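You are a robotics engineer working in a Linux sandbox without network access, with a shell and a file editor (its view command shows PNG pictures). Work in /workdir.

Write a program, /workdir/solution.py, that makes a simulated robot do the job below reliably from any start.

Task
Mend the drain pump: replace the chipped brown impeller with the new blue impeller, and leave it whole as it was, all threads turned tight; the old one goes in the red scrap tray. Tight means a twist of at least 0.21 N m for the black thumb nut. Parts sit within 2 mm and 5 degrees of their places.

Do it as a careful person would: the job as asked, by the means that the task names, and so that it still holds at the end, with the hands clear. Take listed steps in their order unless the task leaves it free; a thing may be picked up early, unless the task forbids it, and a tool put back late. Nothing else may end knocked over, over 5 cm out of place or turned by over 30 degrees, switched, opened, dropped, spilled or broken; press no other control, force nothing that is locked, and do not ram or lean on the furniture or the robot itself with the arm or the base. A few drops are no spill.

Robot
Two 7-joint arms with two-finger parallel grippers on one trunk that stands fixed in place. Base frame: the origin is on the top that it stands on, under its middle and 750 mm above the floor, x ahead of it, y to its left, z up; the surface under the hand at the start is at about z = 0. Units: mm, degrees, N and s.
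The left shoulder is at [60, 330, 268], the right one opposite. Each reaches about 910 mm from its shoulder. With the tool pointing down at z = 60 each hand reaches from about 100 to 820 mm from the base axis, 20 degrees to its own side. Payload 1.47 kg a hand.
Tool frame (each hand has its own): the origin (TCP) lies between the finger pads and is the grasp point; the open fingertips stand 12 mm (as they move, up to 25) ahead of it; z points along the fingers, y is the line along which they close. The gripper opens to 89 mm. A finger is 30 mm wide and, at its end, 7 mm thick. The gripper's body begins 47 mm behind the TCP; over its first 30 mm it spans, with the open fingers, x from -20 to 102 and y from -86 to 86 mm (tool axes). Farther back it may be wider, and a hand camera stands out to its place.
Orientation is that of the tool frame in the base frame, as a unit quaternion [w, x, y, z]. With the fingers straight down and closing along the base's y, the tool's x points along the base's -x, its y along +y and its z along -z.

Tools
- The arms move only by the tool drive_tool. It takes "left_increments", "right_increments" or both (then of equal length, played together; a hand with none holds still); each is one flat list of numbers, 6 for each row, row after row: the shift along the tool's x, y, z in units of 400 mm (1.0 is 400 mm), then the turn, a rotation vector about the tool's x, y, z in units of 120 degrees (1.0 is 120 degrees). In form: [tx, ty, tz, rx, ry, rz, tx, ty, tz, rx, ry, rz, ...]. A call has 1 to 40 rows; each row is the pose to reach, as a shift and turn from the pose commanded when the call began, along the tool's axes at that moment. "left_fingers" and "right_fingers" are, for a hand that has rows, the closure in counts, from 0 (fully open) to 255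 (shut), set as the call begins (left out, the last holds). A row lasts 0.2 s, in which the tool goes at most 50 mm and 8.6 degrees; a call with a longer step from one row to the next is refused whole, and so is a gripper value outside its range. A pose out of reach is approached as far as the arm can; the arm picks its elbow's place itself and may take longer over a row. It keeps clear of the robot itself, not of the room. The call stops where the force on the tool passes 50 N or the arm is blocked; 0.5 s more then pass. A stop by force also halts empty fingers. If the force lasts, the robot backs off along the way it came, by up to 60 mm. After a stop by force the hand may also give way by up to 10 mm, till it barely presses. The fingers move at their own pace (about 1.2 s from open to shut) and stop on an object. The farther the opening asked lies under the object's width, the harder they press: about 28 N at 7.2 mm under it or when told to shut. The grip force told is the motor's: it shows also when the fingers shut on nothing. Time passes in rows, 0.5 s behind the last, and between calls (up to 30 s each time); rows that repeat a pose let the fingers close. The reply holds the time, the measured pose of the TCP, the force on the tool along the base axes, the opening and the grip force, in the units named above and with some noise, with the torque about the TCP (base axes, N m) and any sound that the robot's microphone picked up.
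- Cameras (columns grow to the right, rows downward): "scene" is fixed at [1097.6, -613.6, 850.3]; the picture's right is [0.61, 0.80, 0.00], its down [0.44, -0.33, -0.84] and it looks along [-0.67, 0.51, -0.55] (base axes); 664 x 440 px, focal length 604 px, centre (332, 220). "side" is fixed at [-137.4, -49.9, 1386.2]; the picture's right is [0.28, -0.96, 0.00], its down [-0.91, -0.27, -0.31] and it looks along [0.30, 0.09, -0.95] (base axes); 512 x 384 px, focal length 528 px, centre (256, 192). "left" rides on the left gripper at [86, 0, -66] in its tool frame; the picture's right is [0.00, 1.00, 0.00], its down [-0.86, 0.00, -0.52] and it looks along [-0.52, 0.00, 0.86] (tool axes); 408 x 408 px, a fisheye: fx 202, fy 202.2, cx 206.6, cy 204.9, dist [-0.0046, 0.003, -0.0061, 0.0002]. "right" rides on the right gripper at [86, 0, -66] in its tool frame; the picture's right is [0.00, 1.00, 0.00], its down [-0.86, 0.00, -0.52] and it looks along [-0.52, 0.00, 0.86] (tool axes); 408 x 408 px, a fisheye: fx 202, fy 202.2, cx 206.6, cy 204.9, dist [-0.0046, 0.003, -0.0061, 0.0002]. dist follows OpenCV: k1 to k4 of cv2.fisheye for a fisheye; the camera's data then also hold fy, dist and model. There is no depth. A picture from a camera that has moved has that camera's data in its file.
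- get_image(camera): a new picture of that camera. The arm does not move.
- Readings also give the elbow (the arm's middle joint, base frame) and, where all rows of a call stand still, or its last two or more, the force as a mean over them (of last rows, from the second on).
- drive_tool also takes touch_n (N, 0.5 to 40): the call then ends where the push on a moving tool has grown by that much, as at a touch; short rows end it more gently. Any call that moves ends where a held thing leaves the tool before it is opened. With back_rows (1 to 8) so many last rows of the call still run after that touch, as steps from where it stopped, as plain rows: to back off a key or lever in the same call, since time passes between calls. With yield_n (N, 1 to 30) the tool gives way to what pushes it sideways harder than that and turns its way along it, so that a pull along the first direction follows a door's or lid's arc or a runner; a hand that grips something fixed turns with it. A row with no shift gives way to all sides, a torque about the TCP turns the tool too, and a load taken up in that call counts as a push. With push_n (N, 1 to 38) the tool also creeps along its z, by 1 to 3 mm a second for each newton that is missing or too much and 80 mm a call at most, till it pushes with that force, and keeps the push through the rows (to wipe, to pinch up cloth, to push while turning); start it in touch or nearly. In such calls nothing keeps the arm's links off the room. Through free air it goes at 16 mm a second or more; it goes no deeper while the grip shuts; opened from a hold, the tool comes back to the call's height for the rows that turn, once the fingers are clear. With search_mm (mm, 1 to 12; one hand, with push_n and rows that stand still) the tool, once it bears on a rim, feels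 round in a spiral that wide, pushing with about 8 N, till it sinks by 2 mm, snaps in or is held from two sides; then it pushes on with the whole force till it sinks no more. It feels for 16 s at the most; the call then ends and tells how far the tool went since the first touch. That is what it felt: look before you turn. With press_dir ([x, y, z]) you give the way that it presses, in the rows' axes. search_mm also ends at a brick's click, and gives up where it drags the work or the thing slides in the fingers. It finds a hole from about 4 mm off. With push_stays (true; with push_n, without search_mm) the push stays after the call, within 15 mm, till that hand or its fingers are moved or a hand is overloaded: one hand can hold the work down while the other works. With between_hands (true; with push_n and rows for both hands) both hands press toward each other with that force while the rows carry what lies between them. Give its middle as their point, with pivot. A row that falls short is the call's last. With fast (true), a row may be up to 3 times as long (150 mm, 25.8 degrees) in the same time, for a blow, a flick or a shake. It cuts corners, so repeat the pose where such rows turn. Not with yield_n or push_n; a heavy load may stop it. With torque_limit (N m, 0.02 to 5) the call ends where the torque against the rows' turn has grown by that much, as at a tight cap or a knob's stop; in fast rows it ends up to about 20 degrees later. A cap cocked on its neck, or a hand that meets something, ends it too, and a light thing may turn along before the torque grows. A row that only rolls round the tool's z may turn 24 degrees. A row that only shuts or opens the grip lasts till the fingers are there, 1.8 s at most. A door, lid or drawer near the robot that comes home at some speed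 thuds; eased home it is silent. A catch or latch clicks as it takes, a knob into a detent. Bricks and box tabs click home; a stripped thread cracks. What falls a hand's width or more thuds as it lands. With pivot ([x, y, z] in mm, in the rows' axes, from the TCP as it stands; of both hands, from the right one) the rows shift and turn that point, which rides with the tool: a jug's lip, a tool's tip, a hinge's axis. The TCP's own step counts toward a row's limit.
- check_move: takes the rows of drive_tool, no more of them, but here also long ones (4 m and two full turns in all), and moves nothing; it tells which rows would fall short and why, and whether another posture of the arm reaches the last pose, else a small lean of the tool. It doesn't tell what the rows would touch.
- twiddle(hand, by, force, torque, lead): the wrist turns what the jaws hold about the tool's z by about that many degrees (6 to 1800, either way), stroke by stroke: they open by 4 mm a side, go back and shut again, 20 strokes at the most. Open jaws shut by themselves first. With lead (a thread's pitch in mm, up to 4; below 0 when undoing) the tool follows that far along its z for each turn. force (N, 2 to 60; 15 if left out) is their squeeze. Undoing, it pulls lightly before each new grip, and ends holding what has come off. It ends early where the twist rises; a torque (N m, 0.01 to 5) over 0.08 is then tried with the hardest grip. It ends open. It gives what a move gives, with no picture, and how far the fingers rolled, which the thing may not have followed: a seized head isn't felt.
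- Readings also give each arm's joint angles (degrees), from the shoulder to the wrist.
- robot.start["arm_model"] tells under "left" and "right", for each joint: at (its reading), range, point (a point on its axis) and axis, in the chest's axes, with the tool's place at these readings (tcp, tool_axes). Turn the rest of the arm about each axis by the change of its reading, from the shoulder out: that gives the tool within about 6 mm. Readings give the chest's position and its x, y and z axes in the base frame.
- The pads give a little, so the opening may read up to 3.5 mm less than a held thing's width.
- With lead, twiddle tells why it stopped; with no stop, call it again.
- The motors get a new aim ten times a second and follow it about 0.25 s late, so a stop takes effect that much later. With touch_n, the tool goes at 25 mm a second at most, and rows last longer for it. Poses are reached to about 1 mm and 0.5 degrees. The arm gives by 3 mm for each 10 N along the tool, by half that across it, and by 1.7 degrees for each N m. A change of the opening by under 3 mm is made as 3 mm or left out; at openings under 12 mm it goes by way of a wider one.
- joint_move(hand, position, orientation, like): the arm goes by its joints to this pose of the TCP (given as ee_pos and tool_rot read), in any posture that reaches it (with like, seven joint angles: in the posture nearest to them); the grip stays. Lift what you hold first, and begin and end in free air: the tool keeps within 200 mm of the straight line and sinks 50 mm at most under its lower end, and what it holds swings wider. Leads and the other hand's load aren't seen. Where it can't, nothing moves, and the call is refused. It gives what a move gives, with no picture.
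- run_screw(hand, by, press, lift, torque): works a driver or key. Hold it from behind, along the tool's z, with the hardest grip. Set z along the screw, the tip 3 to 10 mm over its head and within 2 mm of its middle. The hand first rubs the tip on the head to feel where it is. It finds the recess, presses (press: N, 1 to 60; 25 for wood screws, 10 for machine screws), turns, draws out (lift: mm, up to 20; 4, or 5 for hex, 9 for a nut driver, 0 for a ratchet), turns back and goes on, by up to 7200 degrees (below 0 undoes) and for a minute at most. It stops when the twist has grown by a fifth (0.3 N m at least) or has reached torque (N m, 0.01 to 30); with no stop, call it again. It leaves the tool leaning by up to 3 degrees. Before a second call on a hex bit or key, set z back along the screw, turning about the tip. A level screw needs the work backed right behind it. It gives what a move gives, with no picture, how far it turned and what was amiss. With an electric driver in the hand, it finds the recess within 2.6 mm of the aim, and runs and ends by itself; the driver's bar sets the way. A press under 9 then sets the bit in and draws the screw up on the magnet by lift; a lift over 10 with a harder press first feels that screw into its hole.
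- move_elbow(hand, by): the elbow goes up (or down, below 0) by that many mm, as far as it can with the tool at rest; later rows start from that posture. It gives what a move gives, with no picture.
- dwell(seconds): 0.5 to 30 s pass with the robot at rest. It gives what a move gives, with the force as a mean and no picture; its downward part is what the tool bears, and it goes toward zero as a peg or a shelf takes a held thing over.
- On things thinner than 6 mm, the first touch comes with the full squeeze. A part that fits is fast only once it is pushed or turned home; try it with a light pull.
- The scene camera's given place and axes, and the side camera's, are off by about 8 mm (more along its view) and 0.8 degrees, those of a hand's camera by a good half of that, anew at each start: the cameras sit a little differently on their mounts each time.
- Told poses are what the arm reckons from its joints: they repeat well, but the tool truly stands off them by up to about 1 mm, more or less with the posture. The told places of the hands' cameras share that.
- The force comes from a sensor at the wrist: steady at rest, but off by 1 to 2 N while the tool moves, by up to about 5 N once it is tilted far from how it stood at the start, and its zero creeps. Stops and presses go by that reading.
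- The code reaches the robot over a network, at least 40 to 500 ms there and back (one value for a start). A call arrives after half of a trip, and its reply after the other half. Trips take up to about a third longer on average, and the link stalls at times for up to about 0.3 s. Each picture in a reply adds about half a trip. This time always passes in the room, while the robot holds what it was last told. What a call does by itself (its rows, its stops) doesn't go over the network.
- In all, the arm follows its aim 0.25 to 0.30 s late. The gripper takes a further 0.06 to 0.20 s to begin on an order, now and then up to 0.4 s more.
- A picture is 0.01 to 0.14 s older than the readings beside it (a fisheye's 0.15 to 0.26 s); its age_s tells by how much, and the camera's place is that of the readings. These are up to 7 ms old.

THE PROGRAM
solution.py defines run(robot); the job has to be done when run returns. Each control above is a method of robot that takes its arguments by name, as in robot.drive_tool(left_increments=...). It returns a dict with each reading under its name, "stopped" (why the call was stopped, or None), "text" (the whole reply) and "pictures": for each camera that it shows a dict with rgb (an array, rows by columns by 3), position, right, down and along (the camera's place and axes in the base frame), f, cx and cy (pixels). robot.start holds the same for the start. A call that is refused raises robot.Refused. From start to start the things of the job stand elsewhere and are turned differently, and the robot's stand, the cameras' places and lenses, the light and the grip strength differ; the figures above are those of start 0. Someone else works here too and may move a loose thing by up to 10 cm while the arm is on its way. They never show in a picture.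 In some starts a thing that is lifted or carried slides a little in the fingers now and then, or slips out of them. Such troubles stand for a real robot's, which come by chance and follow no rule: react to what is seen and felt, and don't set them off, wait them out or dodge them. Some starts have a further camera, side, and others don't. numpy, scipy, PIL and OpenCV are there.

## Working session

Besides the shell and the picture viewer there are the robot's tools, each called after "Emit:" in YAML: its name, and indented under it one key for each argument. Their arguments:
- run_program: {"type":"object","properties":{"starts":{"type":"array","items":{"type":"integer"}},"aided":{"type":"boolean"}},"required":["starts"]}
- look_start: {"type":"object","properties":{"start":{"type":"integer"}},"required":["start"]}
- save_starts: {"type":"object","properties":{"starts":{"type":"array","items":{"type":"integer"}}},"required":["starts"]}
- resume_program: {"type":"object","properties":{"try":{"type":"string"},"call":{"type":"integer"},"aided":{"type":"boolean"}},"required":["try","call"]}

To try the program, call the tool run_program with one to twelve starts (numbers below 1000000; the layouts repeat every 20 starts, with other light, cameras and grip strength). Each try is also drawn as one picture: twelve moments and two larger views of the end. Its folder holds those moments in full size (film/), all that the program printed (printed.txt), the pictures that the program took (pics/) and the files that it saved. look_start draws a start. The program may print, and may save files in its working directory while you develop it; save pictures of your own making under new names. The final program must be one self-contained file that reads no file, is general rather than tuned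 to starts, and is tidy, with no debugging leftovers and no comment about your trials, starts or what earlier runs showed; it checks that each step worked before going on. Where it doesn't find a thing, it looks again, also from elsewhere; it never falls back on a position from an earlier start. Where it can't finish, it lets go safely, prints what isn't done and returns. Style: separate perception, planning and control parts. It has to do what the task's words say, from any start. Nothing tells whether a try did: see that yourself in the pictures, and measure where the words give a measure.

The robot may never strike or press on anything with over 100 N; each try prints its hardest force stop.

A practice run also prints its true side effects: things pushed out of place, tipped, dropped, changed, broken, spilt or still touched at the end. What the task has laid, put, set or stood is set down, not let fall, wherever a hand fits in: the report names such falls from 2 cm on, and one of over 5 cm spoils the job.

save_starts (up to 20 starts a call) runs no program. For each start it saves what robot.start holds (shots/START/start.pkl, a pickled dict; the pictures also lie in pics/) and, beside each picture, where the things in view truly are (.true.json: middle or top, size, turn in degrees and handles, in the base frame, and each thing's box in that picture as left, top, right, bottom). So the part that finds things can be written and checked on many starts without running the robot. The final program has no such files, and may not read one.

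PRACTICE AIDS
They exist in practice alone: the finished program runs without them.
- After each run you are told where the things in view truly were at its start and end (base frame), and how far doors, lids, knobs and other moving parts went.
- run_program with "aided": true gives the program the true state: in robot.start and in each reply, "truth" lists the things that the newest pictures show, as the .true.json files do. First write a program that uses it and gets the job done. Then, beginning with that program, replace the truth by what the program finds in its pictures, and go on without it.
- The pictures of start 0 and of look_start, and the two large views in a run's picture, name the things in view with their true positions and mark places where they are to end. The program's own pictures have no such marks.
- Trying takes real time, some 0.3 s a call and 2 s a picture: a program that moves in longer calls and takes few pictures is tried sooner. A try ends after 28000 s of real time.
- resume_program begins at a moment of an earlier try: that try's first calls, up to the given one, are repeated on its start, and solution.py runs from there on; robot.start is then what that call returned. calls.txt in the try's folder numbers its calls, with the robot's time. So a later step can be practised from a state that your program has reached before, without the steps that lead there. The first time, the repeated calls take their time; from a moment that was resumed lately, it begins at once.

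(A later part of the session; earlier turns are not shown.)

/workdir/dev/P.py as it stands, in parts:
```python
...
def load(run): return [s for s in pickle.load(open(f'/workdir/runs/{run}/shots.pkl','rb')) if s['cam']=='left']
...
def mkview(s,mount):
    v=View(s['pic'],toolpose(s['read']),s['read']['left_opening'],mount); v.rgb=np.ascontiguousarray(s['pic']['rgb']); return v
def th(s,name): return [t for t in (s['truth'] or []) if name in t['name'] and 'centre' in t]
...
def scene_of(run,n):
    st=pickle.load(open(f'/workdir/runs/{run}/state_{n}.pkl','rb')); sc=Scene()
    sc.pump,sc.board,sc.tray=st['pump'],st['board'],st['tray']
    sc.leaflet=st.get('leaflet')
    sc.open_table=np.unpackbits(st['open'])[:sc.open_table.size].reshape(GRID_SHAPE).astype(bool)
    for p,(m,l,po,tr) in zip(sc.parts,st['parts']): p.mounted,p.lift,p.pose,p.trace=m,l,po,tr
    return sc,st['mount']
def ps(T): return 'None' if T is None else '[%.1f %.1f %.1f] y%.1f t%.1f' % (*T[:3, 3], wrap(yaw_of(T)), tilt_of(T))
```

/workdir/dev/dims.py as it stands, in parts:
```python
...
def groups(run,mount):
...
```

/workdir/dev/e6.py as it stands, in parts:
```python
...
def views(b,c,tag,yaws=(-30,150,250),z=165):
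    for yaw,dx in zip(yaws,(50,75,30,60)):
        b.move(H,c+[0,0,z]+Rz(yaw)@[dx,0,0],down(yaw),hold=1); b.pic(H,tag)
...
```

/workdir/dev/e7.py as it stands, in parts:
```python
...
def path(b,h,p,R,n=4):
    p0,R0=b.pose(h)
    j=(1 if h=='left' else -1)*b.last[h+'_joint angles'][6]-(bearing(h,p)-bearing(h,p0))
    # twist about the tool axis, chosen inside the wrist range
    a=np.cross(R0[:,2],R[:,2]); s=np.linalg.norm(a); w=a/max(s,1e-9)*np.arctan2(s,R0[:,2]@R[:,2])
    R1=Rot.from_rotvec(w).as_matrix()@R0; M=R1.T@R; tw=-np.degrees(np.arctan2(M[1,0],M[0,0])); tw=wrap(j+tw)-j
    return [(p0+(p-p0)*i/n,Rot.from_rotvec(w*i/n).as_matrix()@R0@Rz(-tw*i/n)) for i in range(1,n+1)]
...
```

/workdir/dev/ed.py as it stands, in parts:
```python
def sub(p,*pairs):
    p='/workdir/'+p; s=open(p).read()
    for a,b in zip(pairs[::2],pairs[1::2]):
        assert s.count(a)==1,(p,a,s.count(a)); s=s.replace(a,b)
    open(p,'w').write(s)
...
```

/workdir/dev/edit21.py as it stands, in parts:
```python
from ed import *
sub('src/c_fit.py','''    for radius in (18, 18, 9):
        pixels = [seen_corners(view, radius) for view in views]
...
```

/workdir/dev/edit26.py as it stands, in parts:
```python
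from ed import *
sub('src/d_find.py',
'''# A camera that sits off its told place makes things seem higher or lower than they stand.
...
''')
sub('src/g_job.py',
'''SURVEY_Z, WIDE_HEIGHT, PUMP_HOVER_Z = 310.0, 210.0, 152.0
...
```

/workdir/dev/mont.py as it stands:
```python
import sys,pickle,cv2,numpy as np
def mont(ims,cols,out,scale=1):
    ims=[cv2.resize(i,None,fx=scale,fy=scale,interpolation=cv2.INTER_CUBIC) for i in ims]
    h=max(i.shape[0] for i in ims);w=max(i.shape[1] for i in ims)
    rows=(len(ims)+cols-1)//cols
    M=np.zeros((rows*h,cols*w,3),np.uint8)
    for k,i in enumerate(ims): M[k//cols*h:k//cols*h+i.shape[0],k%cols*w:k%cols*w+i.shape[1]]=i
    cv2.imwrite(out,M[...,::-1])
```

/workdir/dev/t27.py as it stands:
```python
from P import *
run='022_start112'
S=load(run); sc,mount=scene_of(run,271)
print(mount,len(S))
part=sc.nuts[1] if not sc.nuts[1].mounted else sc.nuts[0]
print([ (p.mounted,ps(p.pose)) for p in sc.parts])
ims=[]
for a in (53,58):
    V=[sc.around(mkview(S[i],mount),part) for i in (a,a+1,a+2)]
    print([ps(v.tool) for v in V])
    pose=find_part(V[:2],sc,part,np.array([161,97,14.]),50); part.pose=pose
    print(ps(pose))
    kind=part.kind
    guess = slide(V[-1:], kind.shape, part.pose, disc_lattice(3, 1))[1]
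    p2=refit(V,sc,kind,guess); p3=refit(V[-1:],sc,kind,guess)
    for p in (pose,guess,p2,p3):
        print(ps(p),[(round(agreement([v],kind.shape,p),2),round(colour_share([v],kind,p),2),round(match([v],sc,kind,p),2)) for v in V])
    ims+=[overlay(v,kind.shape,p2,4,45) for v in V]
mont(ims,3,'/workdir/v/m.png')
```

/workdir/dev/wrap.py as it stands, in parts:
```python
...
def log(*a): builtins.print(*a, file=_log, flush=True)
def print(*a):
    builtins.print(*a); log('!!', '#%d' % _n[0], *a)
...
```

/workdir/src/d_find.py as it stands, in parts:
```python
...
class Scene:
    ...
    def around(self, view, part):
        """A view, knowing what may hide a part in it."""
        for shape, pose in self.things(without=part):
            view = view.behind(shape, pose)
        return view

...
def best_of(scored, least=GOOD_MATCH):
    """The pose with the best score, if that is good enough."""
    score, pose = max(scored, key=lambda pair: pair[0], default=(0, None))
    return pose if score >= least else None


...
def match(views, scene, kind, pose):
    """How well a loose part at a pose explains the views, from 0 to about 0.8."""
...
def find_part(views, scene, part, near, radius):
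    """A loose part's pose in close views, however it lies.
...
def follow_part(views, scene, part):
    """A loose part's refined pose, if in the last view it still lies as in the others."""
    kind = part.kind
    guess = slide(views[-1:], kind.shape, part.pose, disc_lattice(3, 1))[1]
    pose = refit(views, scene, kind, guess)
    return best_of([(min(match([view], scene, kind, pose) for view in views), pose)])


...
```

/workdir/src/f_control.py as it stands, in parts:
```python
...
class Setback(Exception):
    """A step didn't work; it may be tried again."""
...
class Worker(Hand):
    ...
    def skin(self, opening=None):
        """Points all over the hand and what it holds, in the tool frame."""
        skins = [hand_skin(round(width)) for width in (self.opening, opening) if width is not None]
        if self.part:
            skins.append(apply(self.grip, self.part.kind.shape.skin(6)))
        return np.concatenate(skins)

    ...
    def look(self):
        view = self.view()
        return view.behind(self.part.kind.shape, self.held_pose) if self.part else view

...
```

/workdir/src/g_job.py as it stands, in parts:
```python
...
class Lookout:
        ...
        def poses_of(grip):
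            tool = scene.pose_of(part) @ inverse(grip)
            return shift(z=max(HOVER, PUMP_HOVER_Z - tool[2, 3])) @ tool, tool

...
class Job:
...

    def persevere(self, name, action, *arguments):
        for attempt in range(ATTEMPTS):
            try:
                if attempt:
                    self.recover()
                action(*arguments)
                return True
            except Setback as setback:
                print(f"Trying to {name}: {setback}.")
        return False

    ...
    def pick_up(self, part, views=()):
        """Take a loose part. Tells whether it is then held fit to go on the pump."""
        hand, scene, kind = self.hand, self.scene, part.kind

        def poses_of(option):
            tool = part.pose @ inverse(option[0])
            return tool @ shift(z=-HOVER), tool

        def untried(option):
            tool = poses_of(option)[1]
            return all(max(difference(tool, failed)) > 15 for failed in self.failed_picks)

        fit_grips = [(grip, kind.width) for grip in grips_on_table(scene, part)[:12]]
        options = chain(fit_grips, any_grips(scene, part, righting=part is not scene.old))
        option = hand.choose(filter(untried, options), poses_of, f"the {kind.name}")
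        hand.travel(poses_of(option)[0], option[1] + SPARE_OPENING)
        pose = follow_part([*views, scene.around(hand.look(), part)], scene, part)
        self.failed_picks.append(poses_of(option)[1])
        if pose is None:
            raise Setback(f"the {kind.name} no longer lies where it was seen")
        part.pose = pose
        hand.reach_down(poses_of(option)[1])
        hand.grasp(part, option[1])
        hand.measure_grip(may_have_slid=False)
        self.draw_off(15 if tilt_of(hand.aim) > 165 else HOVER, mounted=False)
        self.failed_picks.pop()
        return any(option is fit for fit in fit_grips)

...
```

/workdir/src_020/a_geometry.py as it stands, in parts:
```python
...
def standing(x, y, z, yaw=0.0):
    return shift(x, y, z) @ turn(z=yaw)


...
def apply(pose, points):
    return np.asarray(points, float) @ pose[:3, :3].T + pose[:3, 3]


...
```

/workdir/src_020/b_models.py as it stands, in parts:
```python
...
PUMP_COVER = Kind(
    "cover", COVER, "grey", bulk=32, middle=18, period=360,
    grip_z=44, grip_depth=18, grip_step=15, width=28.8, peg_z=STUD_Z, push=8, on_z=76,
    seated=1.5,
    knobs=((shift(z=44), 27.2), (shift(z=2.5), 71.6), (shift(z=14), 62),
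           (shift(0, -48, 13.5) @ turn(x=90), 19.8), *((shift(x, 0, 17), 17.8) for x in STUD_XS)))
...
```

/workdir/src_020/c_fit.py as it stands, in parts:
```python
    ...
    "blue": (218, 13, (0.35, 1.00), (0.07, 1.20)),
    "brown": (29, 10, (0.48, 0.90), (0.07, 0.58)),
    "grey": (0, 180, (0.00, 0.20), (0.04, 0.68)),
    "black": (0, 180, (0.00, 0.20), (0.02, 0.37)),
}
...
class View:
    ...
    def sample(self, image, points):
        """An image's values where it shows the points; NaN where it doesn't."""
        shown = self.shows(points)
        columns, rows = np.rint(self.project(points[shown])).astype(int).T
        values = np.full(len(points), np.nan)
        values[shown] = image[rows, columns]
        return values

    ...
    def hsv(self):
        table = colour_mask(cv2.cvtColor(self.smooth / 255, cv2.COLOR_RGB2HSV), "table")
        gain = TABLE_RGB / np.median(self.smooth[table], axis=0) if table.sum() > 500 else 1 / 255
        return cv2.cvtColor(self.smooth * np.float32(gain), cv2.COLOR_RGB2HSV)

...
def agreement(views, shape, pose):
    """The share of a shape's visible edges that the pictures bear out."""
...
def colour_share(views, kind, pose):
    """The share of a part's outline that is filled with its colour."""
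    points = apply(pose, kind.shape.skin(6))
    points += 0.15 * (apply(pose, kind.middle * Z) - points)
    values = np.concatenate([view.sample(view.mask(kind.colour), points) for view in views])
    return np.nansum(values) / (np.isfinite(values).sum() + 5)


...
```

```bash
cd /workdir/dev; cat > t29.py <<'E'
from P import *
import re
out=[]
for d in sorted(glob.glob('/workdir/runs/02[02]_*')+glob.glob('/workdir/runs/019_*')):
    run=os.path.basename(d)
    try: S=load(run)
    except Exception as e: continue
    sts=sorted(int(re.findall(r'state_(\d+)',f)[0]) for f in glob.glob(d+'/state_*.pkl'))
    if len(sts)<4: continue
    mount=pickle.load(open(f'{d}/state_{sts[-1]}.pkl','rb'))['mount']
    pic=0
    for line in open(d+'/log.txt'):
        m=re.match(r'#\d+ pic(\d+)',line)
        if m: pic=int(m[1])
        m=re.match(r'  \* (find|follow)_part cover\[(\S+) (\S+) (\S+)\] y(\S+) t0.0',line)
        if m:
            pose=standing(*map(float,m.groups()[1:]))
            for i in ((pic-1,pic) if m[1]=='find' else (pic,)):
                v=mkview(S[i],mount); kind=PUMP_COVER
                pts=apply(pose,kind.shape.skin(6)); pts+=0.15*(apply(pose,kind.middle*Z)-pts)
                H=np.array([v.sample(v.hsv[...,k],pts) for k in range(3)])
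                out.append((run,i,'cover',colour_share([v],kind,pose),*np.nanpercentile(H[2],[20,50,80]),*np.nanpercentile(H[1],[20,50,80]),agreement([v],kind.shape,pose)))
R=out; A=np.array([o[3:] for o in R])
print(len(R)); print(np.percentile(A,[0,1,5,50,95,99,100],axis=0))
for o in sorted(R,key=lambda o:o[3])[:8]: print(o[:3],np.array(o[3:]))
E
timeout 550 python3 t29.py; cd ..; grep -h "^!!" runs/02[02]_*/log.txt runs/019_*/log.txt | sed 's/^!! #[0-9]* //' | sort | uniq -c | sort -rn
```

```text
174
[[0.66 0.09 0.21 0.27 0.01 0.03 0.07 0.57]
 [0.67 0.09 0.22 0.27 0.02 0.03 0.07 0.59]
 [0.67 0.12 0.22 0.3  0.02 0.04 0.07 0.63]
 [0.87 0.15 0.27 0.36 0.03 0.05 0.13 0.71]
 [0.95 0.18 0.39 0.49 0.04 0.07 0.45 0.77]
 [0.96 0.19 0.41 0.5  0.05 0.08 0.48 0.81]
 [0.97 0.22 0.41 0.51 0.06 0.09 0.49 0.83]]
('019_start68', 39, 'cover') [0.66 0.14 0.35 0.44 0.03 0.04 0.38 0.74]
('019_start73', 21, 'cover') [0.67 0.17 0.37 0.49 0.03 0.04 0.33 0.82]
('019_start73', 37, 'cover') [0.67 0.16 0.37 0.49 0.03 0.04 0.33 0.83]
('020_start93', 21, 'cover') [0.67 0.15 0.36 0.45 0.02 0.03 0.33 0.76]
('020_start84', 37, 'cover') [0.67 0.16 0.36 0.45 0.04 0.06 0.31 0.79]
('020_start93', 37, 'cover') [0.67 0.16 0.35 0.45 0.02 0.03 0.34 0.74]
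('019_start68', 23, 'cover') [0.67 0.16 0.39 0.49 0.02 0.04 0.33 0.75]
('019_start52', 21, 'cover') [0.67 0.15 0.35 0.45 0.02 0.04 0.34 0.76]
     32 The pump is mended.
     17 Trying to find the pump, the board and the tray: the pump, the board or the tray is not to be seen.
     10 Trying to screw on the second thumb nut: the thumb nut no longer lies where it was seen.
      8 Trying to find the pump, the board and the tray: the views of the pump don't agree.
      5 Trying to put the brown impeller in the scrap tray: the hand can't get at the brown impeller.
      3 Not done: find the pump, the board and the tray; find the blue impeller; take off the first thumb nut; take off the second thumb nut; take off the cover; put the brown impeller in the scrap tray; fit the blue impeller; put the cover back; screw on the first thumb nut; screw on the second thumb nut; check that the first thumb nut is still tight.
      2 Trying to screw on the first thumb nut: the thumb nut no longer lies where it was seen.
      2 Trying to put the cover back: the hand can't get at the place of the cover.
      2 Trying to put the cover back: the cover slipped out of the fingers.
      1 Trying to take off the cover: the cover slipped out of the fingers.
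      1 Trying to screw on the first thumb nut: the thumb nut stood 6.7 mm above its seat.
      1 Trying to screw on the first thumb nut: the thumb nut stood 6.0 mm above its seat.
      1 Trying to screw on the first thumb nut: the thumb nut stood 5.5 mm above its seat.
      1 Trying to put the brown impeller in the scrap tray: the left hand didn't get where it should (it fell short).
      1 Trying to put the brown impeller in the scrap tray: the brown impeller slipped out of the fingers.
      1 Trying to put the brown impeller in the scrap tray: the brown impeller didn't come to rest at the height of the ground.
      1 Not done: screw on the second thumb nut; check that the first thumb nut is still tight.
```

```bash
cd /workdir; cat src/e_plan.py
```

```text
# =============================================================================
# Planning: paths, viewpoints, grips and places
# =============================================================================

LEFT_SHOULDER, RIGHT_SHOULDER = np.array([60.0, 330.0]), np.array([60.0, -330.0])
SHOULDER_Z, ARM_LENGTH, WRIST_OFFSET = 268.0, 645.0, 76.0
WRIST_IN_TOOL = np.array([0.0, 0.0, -247.0])
CAMERA_IN_TOOL = np.array([86.0, 0.0, -66.0])
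ROW_TURN = 8.3
ROLL_LIMIT, EASY_ROLL = 166.0, 70.0
CRAMPED_REACH, EASY_REACH, FAR_REACH = 215.0, 540.0, 650.0
TIGHT, ROOMY = 3.0, 12.0
SPARE_OPENING = 16.0
HOLDER_OPENING, HOLDER_BEARING = 13.0, -40.0
HOLDER_LEAN = turn(y=45) @ pointing_down(0, 0, 0, 180) @ shift(-15, 0, -25)
HOVER = 38.0
PITCHES, LEVEL_JAWS, LAST_FALL = range(-40, 70, 5), 0.35, 5.0
STANCES = [pointing_down(0, 0, 0, 0) @ turn(y=pitch) @ turn(x=bank)
           for pitch in PITCHES for bank in (0, -10, 10, -20, 20)]
UPS = np.array([stance[2, :3] for stance in STANCES])


def bearing(point):
    return azimuth(point[:2] - LEFT_SHOULDER)


def reach_of(points):
    return np.linalg.norm(points[..., :2] - LEFT_SHOULDER, axis=-1)


def overstretch(tools):
    """By how much the left arm is too short for the farthest of some tool poses."""
    wrists = np.array([apply(tool, WRIST_IN_TOOL) for tool in tools])
    return np.hypot(reach_of(wrists) - WRIST_OFFSET, wrists[:, 2] - SHOULDER_Z).max() - ARM_LENGTH


def wrist_roll(tool):
    """About where the left arm's last joint stands at a tool pose."""
    return wrap(yaw_of(tool) - bearing(tool[:3, 3]) - 180)


def yaw_for(roll, point):
    return roll + bearing(point) + 180


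def between(start, goal, count, spin=0.0):
    """Poses from start to goal: `spin` about the vertical, the rest of the turn the short way."""
    rest = rotation_vector(inverse(turn(z=spin) @ start) @ goal)
    poses = []
    for share in np.linspace(0, 1, count + 1):
        poses.append(turn(z=share * spin) @ start @ turn(*share * rest))
        poses[-1][:3, 3] = start[:3, 3] + share * (goal[:3, 3] - start[:3, 3])
    return poses


def rows_needed(start, goal, step):
    distance, angle = difference(start, goal)
    return max(distance / step, angle / ROW_TURN, 0.01)


def straight(start, goal, step):
    """Rows along the straight way, at most a step apart."""
    return between(start, goal, int(np.ceil(rows_needed(start, goal, step))))[1:]


class Terrain:
    """Heights to keep above, spread sideways by a tight and by a roomy margin."""

    def __init__(self, heights):
        self.spread = {}
        for margin in (TIGHT, ROOMY):
            reach = round(margin / CELL)
            disc = np.hypot(*np.mgrid[-reach:reach + 1, -reach:reach + 1]) <= reach + 0.3
            self.spread[margin] = cv2.dilate(heights, disc.astype(np.uint8))

    def gap(self, tool, skin, margin=ROOMY):
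        points = apply(tool, skin)
        return (points[:, 2] - self.spread[margin][cells(points)]).min()

    def above(self, tool, skin, gap):
        return shift(z=max(0, gap - self.gap(tool, skin))) @ tool

    def cost(self, tool, opening):
        """How awkward a pose is for the left hand; infinite if it can't be taken."""
        skin, roll = hand_skin(round(opening)), wrist_roll(tool)
        if abs(roll) > ROLL_LIMIT or tilt_of(tool) < 110 or self.gap(tool, skin, TIGHT) < 0.5:
            return np.inf
        cramp = max(0, CRAMPED_REACH - reach_of(tool[:3, 3]))
        return abs(roll - EASY_ROLL) + 10 * np.clip(-self.gap(tool, skin), 0, 15) + 10 * cramp


def cheapest(options):
    """Of pairs of a cost and an option, the possible options in order of their cost."""
    return [option for cost, option in sorted(options, key=lambda pair: pair[0]) if cost < np.inf]


def route(start, roll, goal, terrain, skin, step, floor):
    """Rows that go straight up, over the terrain and above a floor, then straight down.

    `roll` is where the last joint stands at the start.
    """
    roll += wrap(wrist_roll(start) - roll)
    spin = wrist_roll(goal) - roll + wrap(bearing(goal[:3, 3]) - bearing(start[:3, 3]))
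    angle = abs(spin) + difference(turn(z=spin) @ start, goal)[1]
    count = 1 + int(max(apart(start, goal) / 5, angle / 2.6))
    poses = between(start, goal, count, spin)
    lowest = np.array([max(floor, pose[2, 3] - terrain.gap(pose, skin)) for pose in poses])
    lowest[[0, -1]] = np.maximum(lowest[[0, -1]], (start[2, 3], goal[2, 3]))
    index = np.arange(count + 1)
    heights = (lowest - 0.45 * step * np.abs(index[:, None] - index)).max(axis=1)
    poses = [shift(z=height - pose[2, 3]) @ pose for pose, height in zip(poses, heights)]
    rows = straight(start, poses[0], step) + [poses[0]]
    for pose, following in zip(poses, poses[1:]):
        if rows_needed(rows[-1], following, step) > 1:
            rows.append(pose)
    return rows + [poses[-1]] + straight(poses[-1], goal, step)


def route_in_reach(start, roll, goal, stops, terrain, skin, step, floor):
    """The straight route, or where the arm can't get high enough for that, one by way of a stop."""
    rows = route(start, roll, goal, terrain, skin, step, floor)
    for stop in stops:
        if overstretch(rows) <= 0:
            break
        via = turn(z=bearing(stop) - bearing(goal[:3, 3])) @ goal
        via[:3, 3] = *stop[:2], floor
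        via = terrain.above(via, skin, 0)
        detour = (route(start, roll, via, terrain, skin, step, floor)
                  + route(via, wrist_roll(via), goal, terrain, skin, step, floor))
        rows = min(rows, detour, key=overstretch)
    return rows


def viewpoints(scene, part, spot, height, skin):
    """Pairs of tool poses from which the camera sees a spot well, best first."""
    terrain = Terrain(scene.heights())
    backs = CAMERA_IN_TOOL[0] - (height - CAMERA_IN_TOOL[2]) * np.tan(np.radians([7, 29]))
    options = []
    for yaw in range(0, 360, 30):
        cost, tools = 0, []
        for back in backs:
            aim = pointing_down(*(spot + height * Z), yaw) @ shift(x=-back)
            tools.append(terrain.above(aim, skin, 15))
            eye = apply(tools[-1], CAMERA_IN_TOOL)
            hidden = any(shape.hides(apply(inverse(pose), eye), apply(inverse(pose), [spot]), 20)[0]
                         for shape, pose in scene.things(without=part))
            cost += terrain.cost(tools[-1], 0) + 3 * (tools[-1] - aim)[2, 3] + 300 * hidden
        options.append((cost, tools))
    return cheapest(options)


def calibration_poses(scene, skin):
    """Tool poses that show the pump from several sides and in several parts of the picture."""
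    terrain, centre = Terrain(scene.heights()), scene.pump[:3, 3]
    return [terrain.above(pointing_down(*(centre + 168 * Z), yaw_for(roll, centre)) @ shift(-x, -y),
                          skin, 15)
            for roll, x, y in ((-20, 20, 45), (45, 95, -45), (100, 0, 55), (145, 50, -50),
                               (70, 60, 0), (20, 10, -55), (120, 90, 40))]


def grip_of(kind, spin, shallower=0.0):
    """A part's pose in the frame of a tool that takes it along its axis."""
    return inverse(pointing_down(0, 0, kind.grip_z + kind.grip_depth + shallower, spin))


def usual_grips(kind):
    return [grip_of(kind, spin) for spin in np.arange(0, 360, kind.grip_step)]


def alike_grips(kind, grip):
    """The same hold on a part, told for each of the turns that make no difference to it."""
    return [grip @ turn(z=spin) for spin in np.arange(0, 360, kind.period or 15)]


def seat_costs(scene, terrain, part, grips):
    opening = part.kind.width + SPARE_OPENING
    return [(terrain.cost(scene.pump @ part.seat @ inverse(grip), opening), grip) for grip in grips]


def grips_on_pump(scene, part, grips):
    """Those grips with which the hand fits in at a part's seat, easiest first."""
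    return cheapest(seat_costs(scene, Terrain(scene.heights(without=part)), part, grips))


def grips_on_table(scene, part):
    """Grips on a loose part that also serve to put it on the pump, easiest first."""
    kind, terrain = part.kind, Terrain(scene.heights(without=part))
    options = []
    for grip in usual_grips(kind):
        later = min(cost for cost, _ in seat_costs(scene, terrain, part, alike_grips(kind, grip)))
        for shallower in (0, 3, 6):
            way = shift(z=shallower) @ grip
            now = pick_cost(terrain, part, part.pose @ inverse(way), kind.width)
            options.append((now + later + 30 * shallower, way))
    return cheapest(options)


def pick_cost(terrain, part, tool, width):
    """How awkward it is to reach in along the fingers, shut them and draw a loose part out."""
    cost = terrain.cost(tool, width + SPARE_OPENING)
    if cost == np.inf or terrain.gap(tool, hand_skin(round(width)), TIGHT) < 0.5:
        return np.inf
    drawn_out = shift(*-HOVER * tool[:3, 2]) @ part.pose
    gaps = [terrain.gap(tool @ shift(z=-back), hand_skin(round(width + SPARE_OPENING)), TIGHT)
            for back in (HOVER / 2, HOVER)]
    gaps.append(6 + terrain.gap(drawn_out, part.kind.shape.skin(6), TIGHT))
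    return cost if min(gaps) > 0 else np.inf


def pads_meet(points, width):
    """Whether both pads, and nothing else, close on a part given by points in the tool frame."""
    across, ahead = np.abs(points[:, 0]), points[:, 2] - fingertip_reach(width)
    swept = points[(across < 17) & (ahead < 1.5), 1]
    padded = points[(across < 14) & (ahead < -2) & (ahead > -35), 1]
    return (points[:, 2].min() > -42 and len(padded) > 0 and np.abs(swept).max() < width / 2 + 1
            and min(padded.max(), -padded.min()) > width / 2 - 0.5)


def pinches(part):
    """Ways to pinch a loose part with about level jaws: how unsure each is, its grip, its width."""
    kind = part.kind
    for (knob, width), swing in product(kind.knobs, range(0, 360, 10)):
        jaws = knob @ turn(z=swing)
        x_up, y_up, z_up = (part.pose @ jaws)[2, :3]
        if abs(y_up) > LEVEL_JAWS:
            continue
        down = np.degrees(np.arctan2(-x_up, -z_up))
        lever = np.linalg.norm(knob[:3, 3] - kind.middle * Z)
        for pitch, x, depth in product(PITCHES[::2], (0, -10, 10), (16, 9, 4)):
            tool = jaws @ turn(y=down + pitch) @ shift(x, 0, depth - fingertip_reach(width))
            grip = inverse(tool)
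            if pads_meet(apply(grip, kind.shape.skin()), width):
                off_centre = abs(x) + 2 * (16 - depth) + lever / 2
                yield off_centre + 0.3 * abs(pitch) + 60 * abs(y_up), grip, width


def any_grips(scene, part, righting):
    """Grips and their widths for a part that lies anyhow, best first.

    With `righting` those come first in which it can be set down the most upright.
    """
    terrain, options, offered = Terrain(scene.heights(without=part)), [], []
    for unsureness, grip, width in pinches(part):
        cost = unsureness + 0.2 * pick_cost(terrain, part, part.pose @ inverse(grip), width)
        if righting and cost < np.inf:
            cost += 2 * max(10, tilt_of(best_stance(part.kind, grip, width) @ grip))
        options.append((cost, (grip, width)))
    for grip, width in cheapest(options):
        if all(difference(grip, other)[1] > 18 for other in offered):
            offered.append(grip)
            yield grip, width


@cache
def hand_bottoms(opening):
    return (hand_skin(opening) @ UPS.T).min(axis=0)


def best_stance(kind, grip, width):
    """The attitude of the tool that sets a held part down the most upright."""
    falls = (apply(grip, kind.shape.skin(6)) @ UPS.T).min(axis=0) - hand_bottoms(round(width))
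    tilts = np.degrees(np.arccos(np.clip(UPS @ grip[:3, 2], -1, 1)))
    return STANCES[np.argmin(tilts + 2 * np.maximum(falls + 2, 0) + 180 * (falls > LAST_FALL))]


def resting(kind, grip, width, stance, yaw):
    """The tool pose at which a held part lies on level ground at the origin, or just over it."""
    tool = turn(z=yaw) @ stance
    x, y, _ = apply(tool @ grip, kind.middle * Z)
    bottom = min(apply(tool @ grip, kind.shape.skin())[:, 2].min(),
                 apply(tool, hand_skin(round(width)))[:, 2].min() - 1)
    return shift(-x, -y, -bottom) @ tool


def taken_ground(scene):
    """Grid cells on which nothing can be parked."""
    taken = (scene.heights().ravel() > scene.ground(GRID) + 1) | (GRID[:, 0] < ROBOT_POSTS[0, 0])
    taken |= within(scene.pump, 100, 75, GRID) | within(scene.tray, 65, 55, GRID)
    taken = taken.reshape(GRID_SHAPE) | (POST_DISTANCE < 130) | scene.no_parking
    holder = apply(holds(scene)[0][0], hand_skin(HOLDER_OPENING))
    taken[cells(holder[holder[:, 2] < 100])] = True
    return taken


def spared_ground(scene, kind):
    """Grid cells that are better left free: close to other things, and the cover's place."""
    spared = POST_DISTANCE.ravel() < 150
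    for part in scene.parts:
        if part.pose is not None:
            spared |= np.linalg.norm((GRID - scene.middle_of(part))[:, :2], axis=1) < 45
    if scene.leaflet is not None:
        spared |= within(scene.leaflet @ shift(x=100), 150, 300, GRID)
    if kind is THUMB_NUT and scene.cover.mounted:
        for grip in grips_on_pump(scene, scene.cover, usual_grips(PUMP_COVER))[:1]:
            for tool in islice(parking_places(scene, PUMP_COVER, grip, PUMP_COVER.width), 1):
                spared |= within(tool @ grip, 85, 70, GRID)
    return spared.reshape(GRID_SHAPE)


def parking_places(scene, kind, grip, width):
    """Tool poses that put a held part on clear, level ground near the pump, best first."""
    taken, spared = taken_ground(scene), spared_ground(scene, kind)
    room = CELL * ndimage.distance_transform_edt(~taken)
    ease = CELL * (ndimage.distance_transform_edt(~(taken | spared))
                   - ndimage.distance_transform_edt(spared))
    ground, terrain = scene.ground(GRID).reshape(GRID_SHAPE), Terrain(scene.heights())

    centre, stance = scene.pump[:3, 3], best_stance(kind, grip, width)
    wanted = 28 if tilt_of(stance @ grip) < 20 else 60
    spots = centre + disc_lattice(450, 10)
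    spots = spots[(reach_of(spots) < FAR_REACH) & (room[cells(spots)] > kind.bulk)]
    spots[:, 2] = scene.ground(spots)
    distances = sum(share * np.linalg.norm(spots - pose[:3, 3], axis=1)
                    for share, pose in ((1, scene.pump), (0.5, scene.board)))
    distances += 4 * np.abs(reach_of(spots) - np.clip(reach_of(spots), CRAMPED_REACH, EASY_REACH))
    easy_roll = EASY_ROLL if tilt_of(stance) > 150 else 0
    options = []
    for roll in range(-80, 150, 20):
        tool = resting(kind, grip, width, stance, yaw_for(roll, centre))
        under = cells(spots[:, None] + apply(tool @ grip, kind.shape.skin(12)))
        fits = (room[under].min(axis=1) > 8) & (np.ptp(ground[under], axis=1) == 0)
        costs = distances + 8 * np.maximum(wanted - ease[under].min(axis=1), 0)
        costs += 0.7 * abs(roll - easy_roll)
        options += [(cost, (spot, tool)) for cost, spot in zip(costs[fits], spots[fits])]
    offered, opening = [], round(width + SPARE_OPENING)
    for tool in (shift(*spot) @ tool for spot, tool in cheapest(options)):
        if (all(max(difference(tool, other)) > 40 for other in offered)
                and terrain.cost(tool, opening) < np.inf
                and all(terrain.gap(tool @ shift(z=-back), hand_skin(opening)) > 0
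                        for back in (0, HOVER))):
            offered.append(tool)
            yield tool


def tray_places(scene, kind, grip, width):
    """Tool poses that put a held part in the tray, best first."""
    terrain, options = Terrain(scene.heights()), []
    tools = [resting(kind, grip, width, pointing_down(0, 0, 0, 0), yaw)
             for yaw in range(0, 360, 15)]
    for place in lattice((0, -30, 30), (0, -20, 20), (TRAY_FLOOR_Z,)):
        options += [(np.linalg.norm(place) + terrain.cost(tool, width + SPARE_OPENING), tool)
                    for tool in shift(*apply(scene.tray, place)) @ tools]
    return cheapest(options)


def holds(scene):
    """Ways to hold the pump down, best first.

    Each is the right tool's pose, leaning in from outside with a corner of each
    fingertip on the deck astride a stud, and the grip on the impeller that keeps
    the left hand's bulk on the far side. Leaning in from the left would cross the arms.
    """
    terrain, options = Terrain(scene.heights()), []
    body = hand_skin(HOLDER_OPENING)[hand_skin(HOLDER_OPENING)[:, 2] < -47]
    for x, side in zip(STUD_XS, (0, 180)):
        stud = scene.pump @ standing(x, 0, DECK_Z, side)
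        grips = [grip_of(OLD_IMPELLER, side + spin) for spin in (0, -5, 5, -10, 10, -15, 15)]
        grip = next((grip for grip in grips
                     if abs(wrist_roll(scene.pump @ inverse(grip))) <= ROLL_LIMIT), grips[0])
        for swing in span(-48, 48, 12):
            tool = stud @ turn(z=swing) @ HOLDER_LEAN
            side_on = wrap(yaw_of(stud) + swing)
            cost = abs(side_on - HOLDER_BEARING) + 4 * max(0, side_on) + 0.3 * abs(swing)
            options.append((cost + np.clip(10 - terrain.gap(tool, body), 0, 25), (tool, grip)))
    return cheapest(options)
```

```bash
cd /workdir; cat src/f_control.py
```

```text
# =============================================================================
# Control: the hands
# =============================================================================

FINGER_OPENINGS = (0, 7.9, 18.8, 30, 36.8, 54, 72, 88.8)
FINGER_COUNTS = (255, 230, 200, 170, 150, 100, 50, 0)
TOUCH_FORCE = 3.5
HOLD_FORCE, FIT_FORCE = 32.0, 42.0
LONGEST_SLIDE = 16.0
STAND_BY = np.array([330.0, 140.0, 340.0])
STAND_BY_JOINTS, CARRYING_JOINTS = [35, -29, 0, 125, 0, 83], [35, -18, 0, 153, 0, 45]
HOLDER_HIGH_Z = 315.0
HOLDER_ASIDE = np.array([330.0, -660.0, 420.0])
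HOLDER_REST = pointing_down(326, -755, 347, 122.5) @ turn(y=-15)
HOLDER_REST_JOINTS = [115, -20, -172, 70, 0, 105, 0]
HOLDER_WORK_JOINTS = ([100, -42, -76, 122, 0, 97, 62], [130, -42, -86, 105, 0, 105, 62])


class Setback(Exception):
    """A step didn't work; it may be tried again."""


class Hand:
    """One arm and its gripper. `aim` follows the pose that the robot was last told."""

    def __init__(self, robot, readings, side):
        self.robot, self.readings, self.side = robot, readings, side
        self.aim = self.pose

    @property
    def pose(self):
        pose = shift(*self.readings[f"{self.side}_ee_pos"])
        quaternion = np.roll(self.readings[f"{self.side}_tool_rot"], -1)
        pose[:3, :3] = Rotation.from_quat(quaternion).as_matrix()
        return pose

    @property
    def opening(self):
        return max(0.0, self.readings[f"{self.side}_opening"])

    @property
    def force(self):
        return np.array(self.readings[f"{self.side}_contact_force"])

    @property
    def roll(self):
        return self.readings[f"{self.side}_joint angles"][6]

    def call(self, control, **arguments):
        try:
            reply = getattr(self.robot, control)(**arguments)
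        except self.robot.Refused as refusal:
            raise Setback(f"{control} was refused: {refusal}") from refusal
        self.readings.update(reply)
        return reply

    def increments(self, poses):
        steps = [inverse(self.aim) @ pose for pose in poses]
        rows = [np.r_[step[:3, 3] / 400, rotation_vector(step) / 120] for step in steps]
        return {f"{self.side}_increments": np.ravel(rows).tolist()}

    def can_follow(self, poses):
        return "every row is in reach" in self.call("check_move", **self.increments(poses))["text"]

    def send(self, rows, **options):
        """Play one call's rows. Gives why the robot stopped early, if it did."""
        stopped = self.call("drive_tool", **self.increments(rows), **options)["stopped"]
        if stopped and "left the tool" in stopped:
            # Either hand may set this off. Let the fingers show whether a part is lost, then go on.
            self.aim = self.pose
            self.call("dwell", seconds=1.5)
            rows = rows[np.argmin([sum(difference(row, self.aim)) for row in rows]):]
            stopped = self.call("drive_tool", **self.increments(rows), **options)["stopped"]
        self.aim = self.pose if stopped else rows[-1]
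        return stopped

    def drive(self, poses, opening=None, **options):
        """Go through poses, one to a row. Gives why the hand didn't get through, if so."""
        size = 40 if options else 20
        if opening is not None:
            counts = np.interp(opening, FINGER_OPENINGS, FINGER_COUNTS)
            options[f"{self.side}_fingers"] = round(counts)
        for first in range(0, len(poses), size):
            stopped = self.send(poses[first:first + size], **options)
            if stopped or difference(self.aim, self.pose)[0] > 20:
                self.aim = self.pose
                return stopped or "it fell short"
        return None

    def move(self, poses, opening=None):
        """Go through free air, come to rest and make sure of having arrived."""
        goal = poses[-1]
        stopped = self.drive(poses + [goal] * 2, opening)
        if not stopped and max(difference(self.pose, goal)) > 2.5:
            self.aim = self.pose
            stopped = self.drive(straight(self.aim, goal, 15) + [goal] * 2)
        if stopped or max(difference(self.pose, goal)) > 3:
            self.aim = self.pose
            raise Setback(f"the {self.side} hand didn't get where it should ({stopped})")
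        self.aim = between(self.aim, self.pose, 3)[1]

    def settle(self, goal):
        """Go the last short way to a pose, as exactly as the arm can."""
        for _ in range(3):
            self.drive(straight(self.aim, goal, 10) + [goal])
            if max(difference(self.pose, goal)) < 0.7:
                break
            self.aim = between(self.aim, self.pose, 2)[1]

    def feel(self, goal, force, step=2.0):
        """Go straight toward a pose till the hand meets a force; tells whether it did."""
        rows = [self.aim] + straight(self.aim, goal, max(step, difference(self.aim, goal)[0] / 39))
        if self.drive(rows[1:], touch_n=force) is None:
            return False
        way = between(rows[0], goal, 400)
        self.aim = min(way, key=lambda pose: np.linalg.norm(pose[:3, 3] - self.pose[:3, 3]))
        return True

    def push(self, force, **options):
        self.drive([self.aim] * 10, push_n=force, **options)
        self.aim = self.pose

    def strain(self, way, distance):
        """Work a tight fit straight up (way 1) or down (-1); tells whether it went that far.

        Under load the arm gives sideways too, which would cock the part and jam it.
        So the load grows in steps, and each step yields to the force from the side.
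        """
        unloaded, start, at_full_force = self.force, self.pose, 0
        for _ in range(24):
            load = self.force - unloaded
            missing = FIT_FORCE + way * load[2]
            at_full_force += missing < 4
            if at_full_force > 2 or way * (self.pose - start)[2, 3] > distance:
                break
            if self.send([shift(*0.3 * load[:2], way * min(0.35 * missing, 5)) @ self.aim] * 3):
                break
        went = way * (self.pose - start)[2, 3]
        self.drive(straight(self.aim, shift(*(self.pose - self.aim)[:3, 3]) @ self.aim, 8))
        return went > distance

    def swing_to(self, pose, joints):
        """Go to a pose by the joints, into the posture nearest to the given one."""
        orientation = np.roll(Rotation.from_matrix(pose[:3, :3]).as_quat(), 1)
        self.call("joint_move", hand=self.side, position=pose[:3, 3].tolist(),
                  orientation=orientation.tolist(), like=joints)
        self.aim = self.pose

    def set_fingers(self, opening):
        self.drive([self.aim], opening)

    def back_off(self, distance, direction=Z):
        self.drive(straight(self.aim, shift(*distance * direction) @ self.aim, 12))
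        if max(difference(self.aim, self.pose)) > 1.5:
            self.aim = self.pose


class Worker(Hand):
    """The left hand, which looks about, and takes and carries the parts."""

    def __init__(self, robot, readings, scene, holder):
        super().__init__(robot, readings, "left")
        self.scene, self.holder = scene, holder
        self.mount = np.zeros(6)
        self.part = self.grip = self.width = None

    def call(self, control, **arguments):
        """With every reply, make sure that a carried part is still there."""
        reply = super().call(control, **arguments)
        if self.part and self.opening < 0.4 * self.width:
            part, self.part, self.aim = self.part, None, self.pose
            part.trace = self.held_pose[:3, 3]
            raise Setback(f"the {part.kind.name} slipped out of the fingers")
        return reply

    @property
    def held_pose(self):
        return self.pose @ self.grip

    def skin(self, opening=None):
        """Points all over the hand and what it holds, in the tool frame."""
        skins = [hand_skin(round(width)) for width in (self.opening, opening) if width is not None]
        if self.part:
            skins.append(apply(self.grip, self.part.kind.shape.skin(6)))
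        return np.concatenate(skins)

    def way_to(self, goal, opening=None):
        """An empty hand keeps high; a part is carried slowly and just clear of things."""
        heights = self.scene.heights()
        if not self.holder.at_rest:
            points = apply(self.holder.pose, hand_skin(HOLDER_OPENING))
            np.maximum.at(heights, cells(points), points[:, 2])
        if self.part:
            heights, step, floor = np.maximum(heights, 25) + LONGEST_SLIDE + 5, 18, 0
        else:
            heights, step, floor = heights + 18, 42, min(self.aim[2, 3], goal[2, 3])
        stops = [pose[:3, 3] for pose in (self.scene.pump, self.scene.board) if pose is not None]
        return route_in_reach(self.aim, self.roll, goal, stops, Terrain(heights),
                              self.skin(opening), step, floor)

    def travel(self, goal, opening=None):
        """Go to a pose; while the other hand is at the pump, feel the last way down."""
        rows = self.way_to(goal, opening)
        if overstretch(rows) > 12:
            raise Setback("the arm is too short to keep clear on its way")
        if self.holder.at_pump:
            self.move(rows[:1 + np.argmax([apart(row, goal) < 0.01 for row in rows])], opening)
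            if self.feel(goal, 6, step=5):
                raise Setback("the hands are in each other's way")
        else:
            self.move(rows, opening)

    def stand_by(self, roll=None):
        """Wait to the left of the pump, low if a part is held, and bring the elbow back up."""
        roll = float(np.clip(self.roll, -140, 140) if roll is None else roll)
        tool = pointing_down(*STAND_BY, yaw_for(roll, STAND_BY))
        if self.part:
            tool = Terrain(self.scene.heights()).above(shift(z=-tool[2, 3]) @ tool, self.skin(), 60)
        self.travel(tool)
        self.swing_to(tool, [*(CARRYING_JOINTS if self.part else STAND_BY_JOINTS), roll])

    def can_reach(self, first, *others):
        rows = self.way_to(first)
        return self.can_follow(rows[::1 + len(rows) // 30] + [first, *others])

    def first_in_reach(self, options, poses_of):
        """The first of some options whose poses the arm can reach, if any."""
        reachable = (option for option in islice(options, 30) if self.can_reach(*poses_of(option)))
        return next(reachable, None)

    def choose(self, options, poses_of, what):
        option = self.first_in_reach(options, poses_of)
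        if option is None:
            raise Setback(f"the hand can't get at {what}")
        return option

    def view(self):
        picture = self.call("get_image", camera="left")["pictures"]["left"]
        view = View(picture, self.pose, self.opening, self.mount)
        return view.behind(fingers_shape(HOLDER_OPENING), self.holder.pose)

    def look(self):
        view = self.view()
        return view.behind(self.part.kind.shape, self.held_pose) if self.part else view

    def look_from(self, tool):
        self.travel(tool)
        return self.look()

    def reach_down(self, tool):
        """Bring the open fingers round a part, along their length."""
        above = tool @ shift(z=apply(inverse(tool), self.pose[:3, 3])[2])
        if max(difference(self.aim, above)) > 2:
            self.settle(above)
        if self.feel(tool, 6, step=5):
            raise Setback("the fingers met something on their way down")

    def grasp(self, part, width):
        pose = self.scene.pose_of(part)
        self.set_fingers(0)
        if abs(self.opening - width) > 5:
            self.set_fingers(width + SPARE_OPENING)
            raise Setback(f"the fingers didn't close on the {part.kind.name} as they should")
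        self.note_hold(part, inverse(self.pose) @ pose)

    def note_hold(self, part, grip):
        self.part, self.grip, self.width = part, grip, self.opening
        part.mounted, part.pose = False, None

    def measure_grip(self, may_have_slid):
        """See how the part sits in the fingers; gives the view."""
        view, kind = self.view(), self.part.kind
        grip = find_in_hand(view, kind, self.grip, may_have_slid)
        if grip is not None:
            self.grip = grip
        return view.behind(kind.shape, self.held_pose)

    def let_go(self):
        """Open the fingers and draw them back; gives the pose in which the part was left."""
        pose, self.part = self.held_pose, None
        self.set_fingers(self.width + SPARE_OPENING)
        self.back_off(HOVER, -self.aim[:3, 2])
        return pose

    def twiddle(self, **arguments):
        stopped = self.call("twiddle", hand="left", **arguments)["stopped"]
        self.aim = self.pose
        return stopped or ""


class Holder(Hand):
    """The right hand, which keeps out of the way except to hold the pump down."""

    def __init__(self, robot, readings):
        super().__init__(robot, readings, "right")
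        self.at_rest = self.at_pump = False

    def make_room(self):
        """Go up and out to the right, unwinding the wrist on the way."""
        self.move(straight(self.aim, shift(z=HOLDER_ASIDE[2] - self.aim[2, 3]) @ self.aim, 42))
        spin = (self.roll + azimuth(HOLDER_ASIDE[:2] - RIGHT_SHOULDER)
                - azimuth(self.aim[:2, 3] - RIGHT_SHOULDER))
        goal = pointing_down(*HOLDER_ASIDE, yaw_of(self.aim) + spin)
        count = 1 + int(max(apart(self.aim, goal) / 42, abs(spin) / ROW_TURN))
        self.move(between(self.aim, goal, count, spin)[1:], HOLDER_OPENING)

    def rest(self):
        if not self.at_rest:
            self.swing_to(HOLDER_REST, HOLDER_REST_JOINTS)
            self.at_rest = True

    def get_ready(self, tool):
        """Swing high over a holding pose; tells whether it is in reach with the elbow out."""
        high = shift(z=HOLDER_HIGH_Z - tool[2, 3]) @ tool
        self.at_rest = False
        for joints in HOLDER_WORK_JOINTS:
            try:
                self.swing_to(high, joints)
            except Setback:
                continue
            elbow_is_out = self.readings["right_elbow"][1] < RIGHT_SHOULDER[1] - 50
            if elbow_is_out and self.can_follow([shift(z=60) @ tool, shift(z=-10) @ tool]):
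                return True
        return False

    def bear_down(self, tool):
        self.at_pump = True
        self.move(straight(self.aim, shift(z=60) @ tool, 30))
        if not self.feel(shift(z=-10) @ tool, TOUCH_FORCE, step=3) or abs(
                self.pose[2, 3] - tool[2, 3]) > 6:
            raise Setback("the right hand didn't meet the pump's deck")
        unloaded = self.force[2]
        self.push(HOLD_FORCE, press_dir=(-Z @ self.aim[:3, :3]).tolist(), push_stays=True)
        if self.force[2] - unloaded < 0.5 * HOLD_FORCE:
            raise Setback("the right hand doesn't bear on the pump")

    def ease_off(self):
        if self.at_pump:
            self.back_off(15)
            self.at_pump = False

    def stow(self):
        if not self.at_rest:
            self.ease_off()
            self.back_off(max(0, HOLDER_HIGH_Z - self.aim[2, 3]))
            self.rest()
```

```bash
cd /workdir/dev; cat > edit27.py <<'E'
from ed import *
sub('src/c_fit.py','"brown": (29, 10, (0.48, 0.90), (0.07, 0.58)),','"brown": (29, 10, (0.46, 0.90), (0.07, 0.60)),',
 '"black": (0, 180, (0.00, 0.20), (0.02, 0.37)),','"black": (0, 180, (0.00, 0.20), (0.02, 0.47)),')
sub('src/d_find.py','''    return best_of([(min(match([view], scene, kind, pose) for view in views), pose)])
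''','''    scores = [agreement([view], kind.shape, pose) for view in views]
    return best_of([(min(*scores, match(views, scene, kind, pose)), pose)])
''')
sub('src/g_job.py','''            if part.pose is not None:
                self.misses = 0
                return views
        self.misses += 1
        raise Setback(f"the {part.kind.name} is not to be seen")
''','''            if part.pose is not None:
                return views
        self.misses += 1
        raise Setback(f"the {part.kind.name} is not to be seen")

    def confirm(self, part, views):
        """From where the hand is, see that a loose part still lies as in the earlier views."""
        pose = follow_part([*views, self.scene.around(self.hand.look(), part)], self.scene, part)
        if pose is None:
            self.misses += 1
            raise Setback(f"the {part.kind.name} no longer lies where it was seen")
        part.pose = pose
''','''        pose = follow_part([*views, scene.around(hand.look(), part)], scene, part)
        self.failed_picks.append(poses_of(option)[1])
        if pose is None:
            raise Setback(f"the {kind.name} no longer lies where it was seen")
        part.pose = pose
''','''        self.failed_picks.append(poses_of(option)[1])
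        self.lookout.confirm(part, views)
''','''    def persevere(self, name, action, *arguments):
''','''    def persevere(self, name, action, *arguments):
        self.lookout.misses = 0
''')
E
python3 edit27.py; cd ..; ./build.sh; python3 dev/names.py; cd dev; python3 t27.py | sed 's/np.float64//g' | cut -c1-150
cat > t30.py <<'E'
# replay every find_part / follow_part of stored runs with the present code
from P import *
import re
from multiprocessing import Pool
def one(d):
    run=os.path.basename(d); out=[]
    try: S=load(run)
    except Exception as e: return out
    sts=sorted(int(re.findall(r'state_(\d+)',f)[0]) for f in glob.glob(d+'/state_*.pkl'))
    pic=0; st=0; last=None
    for line in open(d+'/log.txt'):
        m=re.match(r'#\d+ pic(\d+)',line)
        if m: pic=int(m[1])
        m=re.match(r'== .* #(\d+)',line)
        if m: st=int(m[1]); step=line
        m=re.match(r'  \* (find|follow)_part (thumb nut|brown impeller)(.*)',line)
        if not m or pic>80: continue
        sc,mount=scene_of(run,st)
        part=sc.old if m[2]!='thumb nut' else sc.nuts['second' in step]
        part.mounted=False
        if m[1]=='find':
            V=[sc.around(mkview(S[i],mount),part) for i in (pic-1,pic)]
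            T=[t for t in th(S[pic],'nut' if part is not sc.old else 'brown')]
            g=re.match(r'\[(\S+) (\S+) (\S+)\]',m[3])
            if not g: continue
            near=np.array(list(map(float,g.groups())))+part.kind.middle*Z
            p=find_part(V,sc,part,near,50); last=(V,p)
            out.append((run,pic,'find',m[2],m[3][:40],ps(p),None if p is None else round(float(np.linalg.norm(p[:3,3]+part.kind.middle*Z-near)),1)))
        elif last and last[1] is not None:
            part.pose=last[1]
            p=follow_part(last[0]+[sc.around(mkview(S[pic],mount),part)],sc,part)
            out.append((run,pic,'follow',m[2],m[3][:40],ps(p),None if p is None else 0))
    return out
with Pool(2) as P_: R=sum(P_.map(one,sorted(glob.glob('/workdir/runs/02[02]_*'))),[])
print(len(R))
for r in R:
    if r[-1] is None or r[-1]>0.7 or r[4].startswith('None'): print(r)
E
OMP_NUM_THREADS=1 timeout 560 python3 t30.py
```

```text
2201 solution.py
undefined {}
unused []
unknown attrs []
long []
[-0.1  -6.48  2.4   0.41  0.71 -0.03] 101
[(True, 'None'), (False, '[161.7 96.9 0.0] y-1.4 t0.0'), (True, 'None'), (False, '[245.2 229.4 4.0] y40.9 t0.0'), (True, 'None')]
['[102.2 131.5 81.3] y149.9 t179.7', '[153.2 102.4 80.8] y149.9 t179.8', '[160.5 98.4 66.2] y178.6 t180.0']
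[160.5 97.7 0.0] y-1.4 t0.0
[160.5 97.7 0.0] y-1.4 t0.0 [((0.67), (0.7), (0.67)), ((0.69), (0.9), (0.69)), ((0.72), (0.9), (0.72))]
[160.5 96.7 0.0] y-1.4 t0.0 [((0.61), (0.75), (0.61)), ((0.58), (0.89), (0.58)), ((0.63), (0.9), (0.63))]
[160.6 97.6 0.0] y-4.3 t0.0 [((0.68), (0.7), (0.68)), ((0.68), (0.9), (0.68)), ((0.75), (0.95), (0.75))]
[160.7 97.5 0.0] y-1.4 t0.0 [((0.68), (0.7), (0.68)), ((0.65), (0.95), (0.65)), ((0.76), (0.96), (0.76))]
['[100.8 132.6 81.0] y150.1 t179.8', '[151.2 103.3 80.8] y150.1 t179.8', '[160.6 97.8 66.2] y-160.5 t179.7']
[160.1 97.5 0.0] y4.4 t0.0
[160.1 97.5 0.0] y4.4 t0.0 [((0.65), (0.73), (0.65)), ((0.68), (0.9), (0.68)), ((0.61), (0.88), (0.61))]
[160.1 96.5 0.0] y4.4 t0.0 [((0.59), (0.78), (0.59)), ((0.55), (0.9), (0.55)), ((0.61), (0.89), (0.61))]
[160.3 97.3 0.0] y5.8 t0.0 [((0.66), (0.78), (0.66)), ((0.66), (0.9), (0.66)), ((0.65), (0.88), (0.65))]
[160.4 97.1 0.0] y5.0 t0.0 [((0.64), (0.78), (0.64)), ((0.61), (0.9), (0.61)), ((0.68), (0.89), (0.68))]
168
('022_start112', 55, 'follow', 'thumb nut', 'None 0.2s', '[160.6 97.6 0.0] y-4.3 t0.0', 0)
('022_start112', 60, 'follow', 'thumb nut', 'None 0.2s', '[160.3 97.3 0.0] y5.8 t0.0', 0)
('022_start112', 65, 'follow', 'thumb nut', 'None 0.2s', '[160.3 97.6 0.0] y1.1 t0.0', 0)
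('022_start112', 70, 'follow', 'thumb nut', 'None 0.2s', '[160.6 97.2 0.0] y8.7 t0.0', 0)
('022_start112', 75, 'follow', 'thumb nut', 'None 0.2s', '[160.5 97.6 0.0] y-0.1 t0.0', 0)
('022_start112', 80, 'follow', 'thumb nut', 'None 0.2s', '[160.4 97.0 0.0] y-4.7 t0.0', 0)
('022_start90', 46, 'follow', 'thumb nut', 'None 0.2s', 'None', None)
```

```bash
cd /workdir/dev; cat > t31.py <<'E'
from P import *
ims=[]
for run,i in (('022_start112',12),('022_start114',12),('022_start116',3),('022_start119',1),('022_start122',4),('022_start97',24)):
    S=load(run); sc,mount=scene_of(run,sorted(int(f.split('_')[-1][:-4]) for f in glob.glob(f'/workdir/runs/{run}/state_*'))[3])
    v=mkview(S[i],mount)
    h=v.hsv
    a=(h[...,1]<=0.2)&(h[...,2]<=0.37); b=(h[...,1]<=0.2)&(h[...,2]<=0.47)&~a
    im=v.rgb.copy(); im[a]=(255,0,0); im[b]=(255,255,0)
    ims.append(im)
mont(ims,3,'/workdir/v/m.png')
E
python3 t31.py
```

```text
(no output)
```

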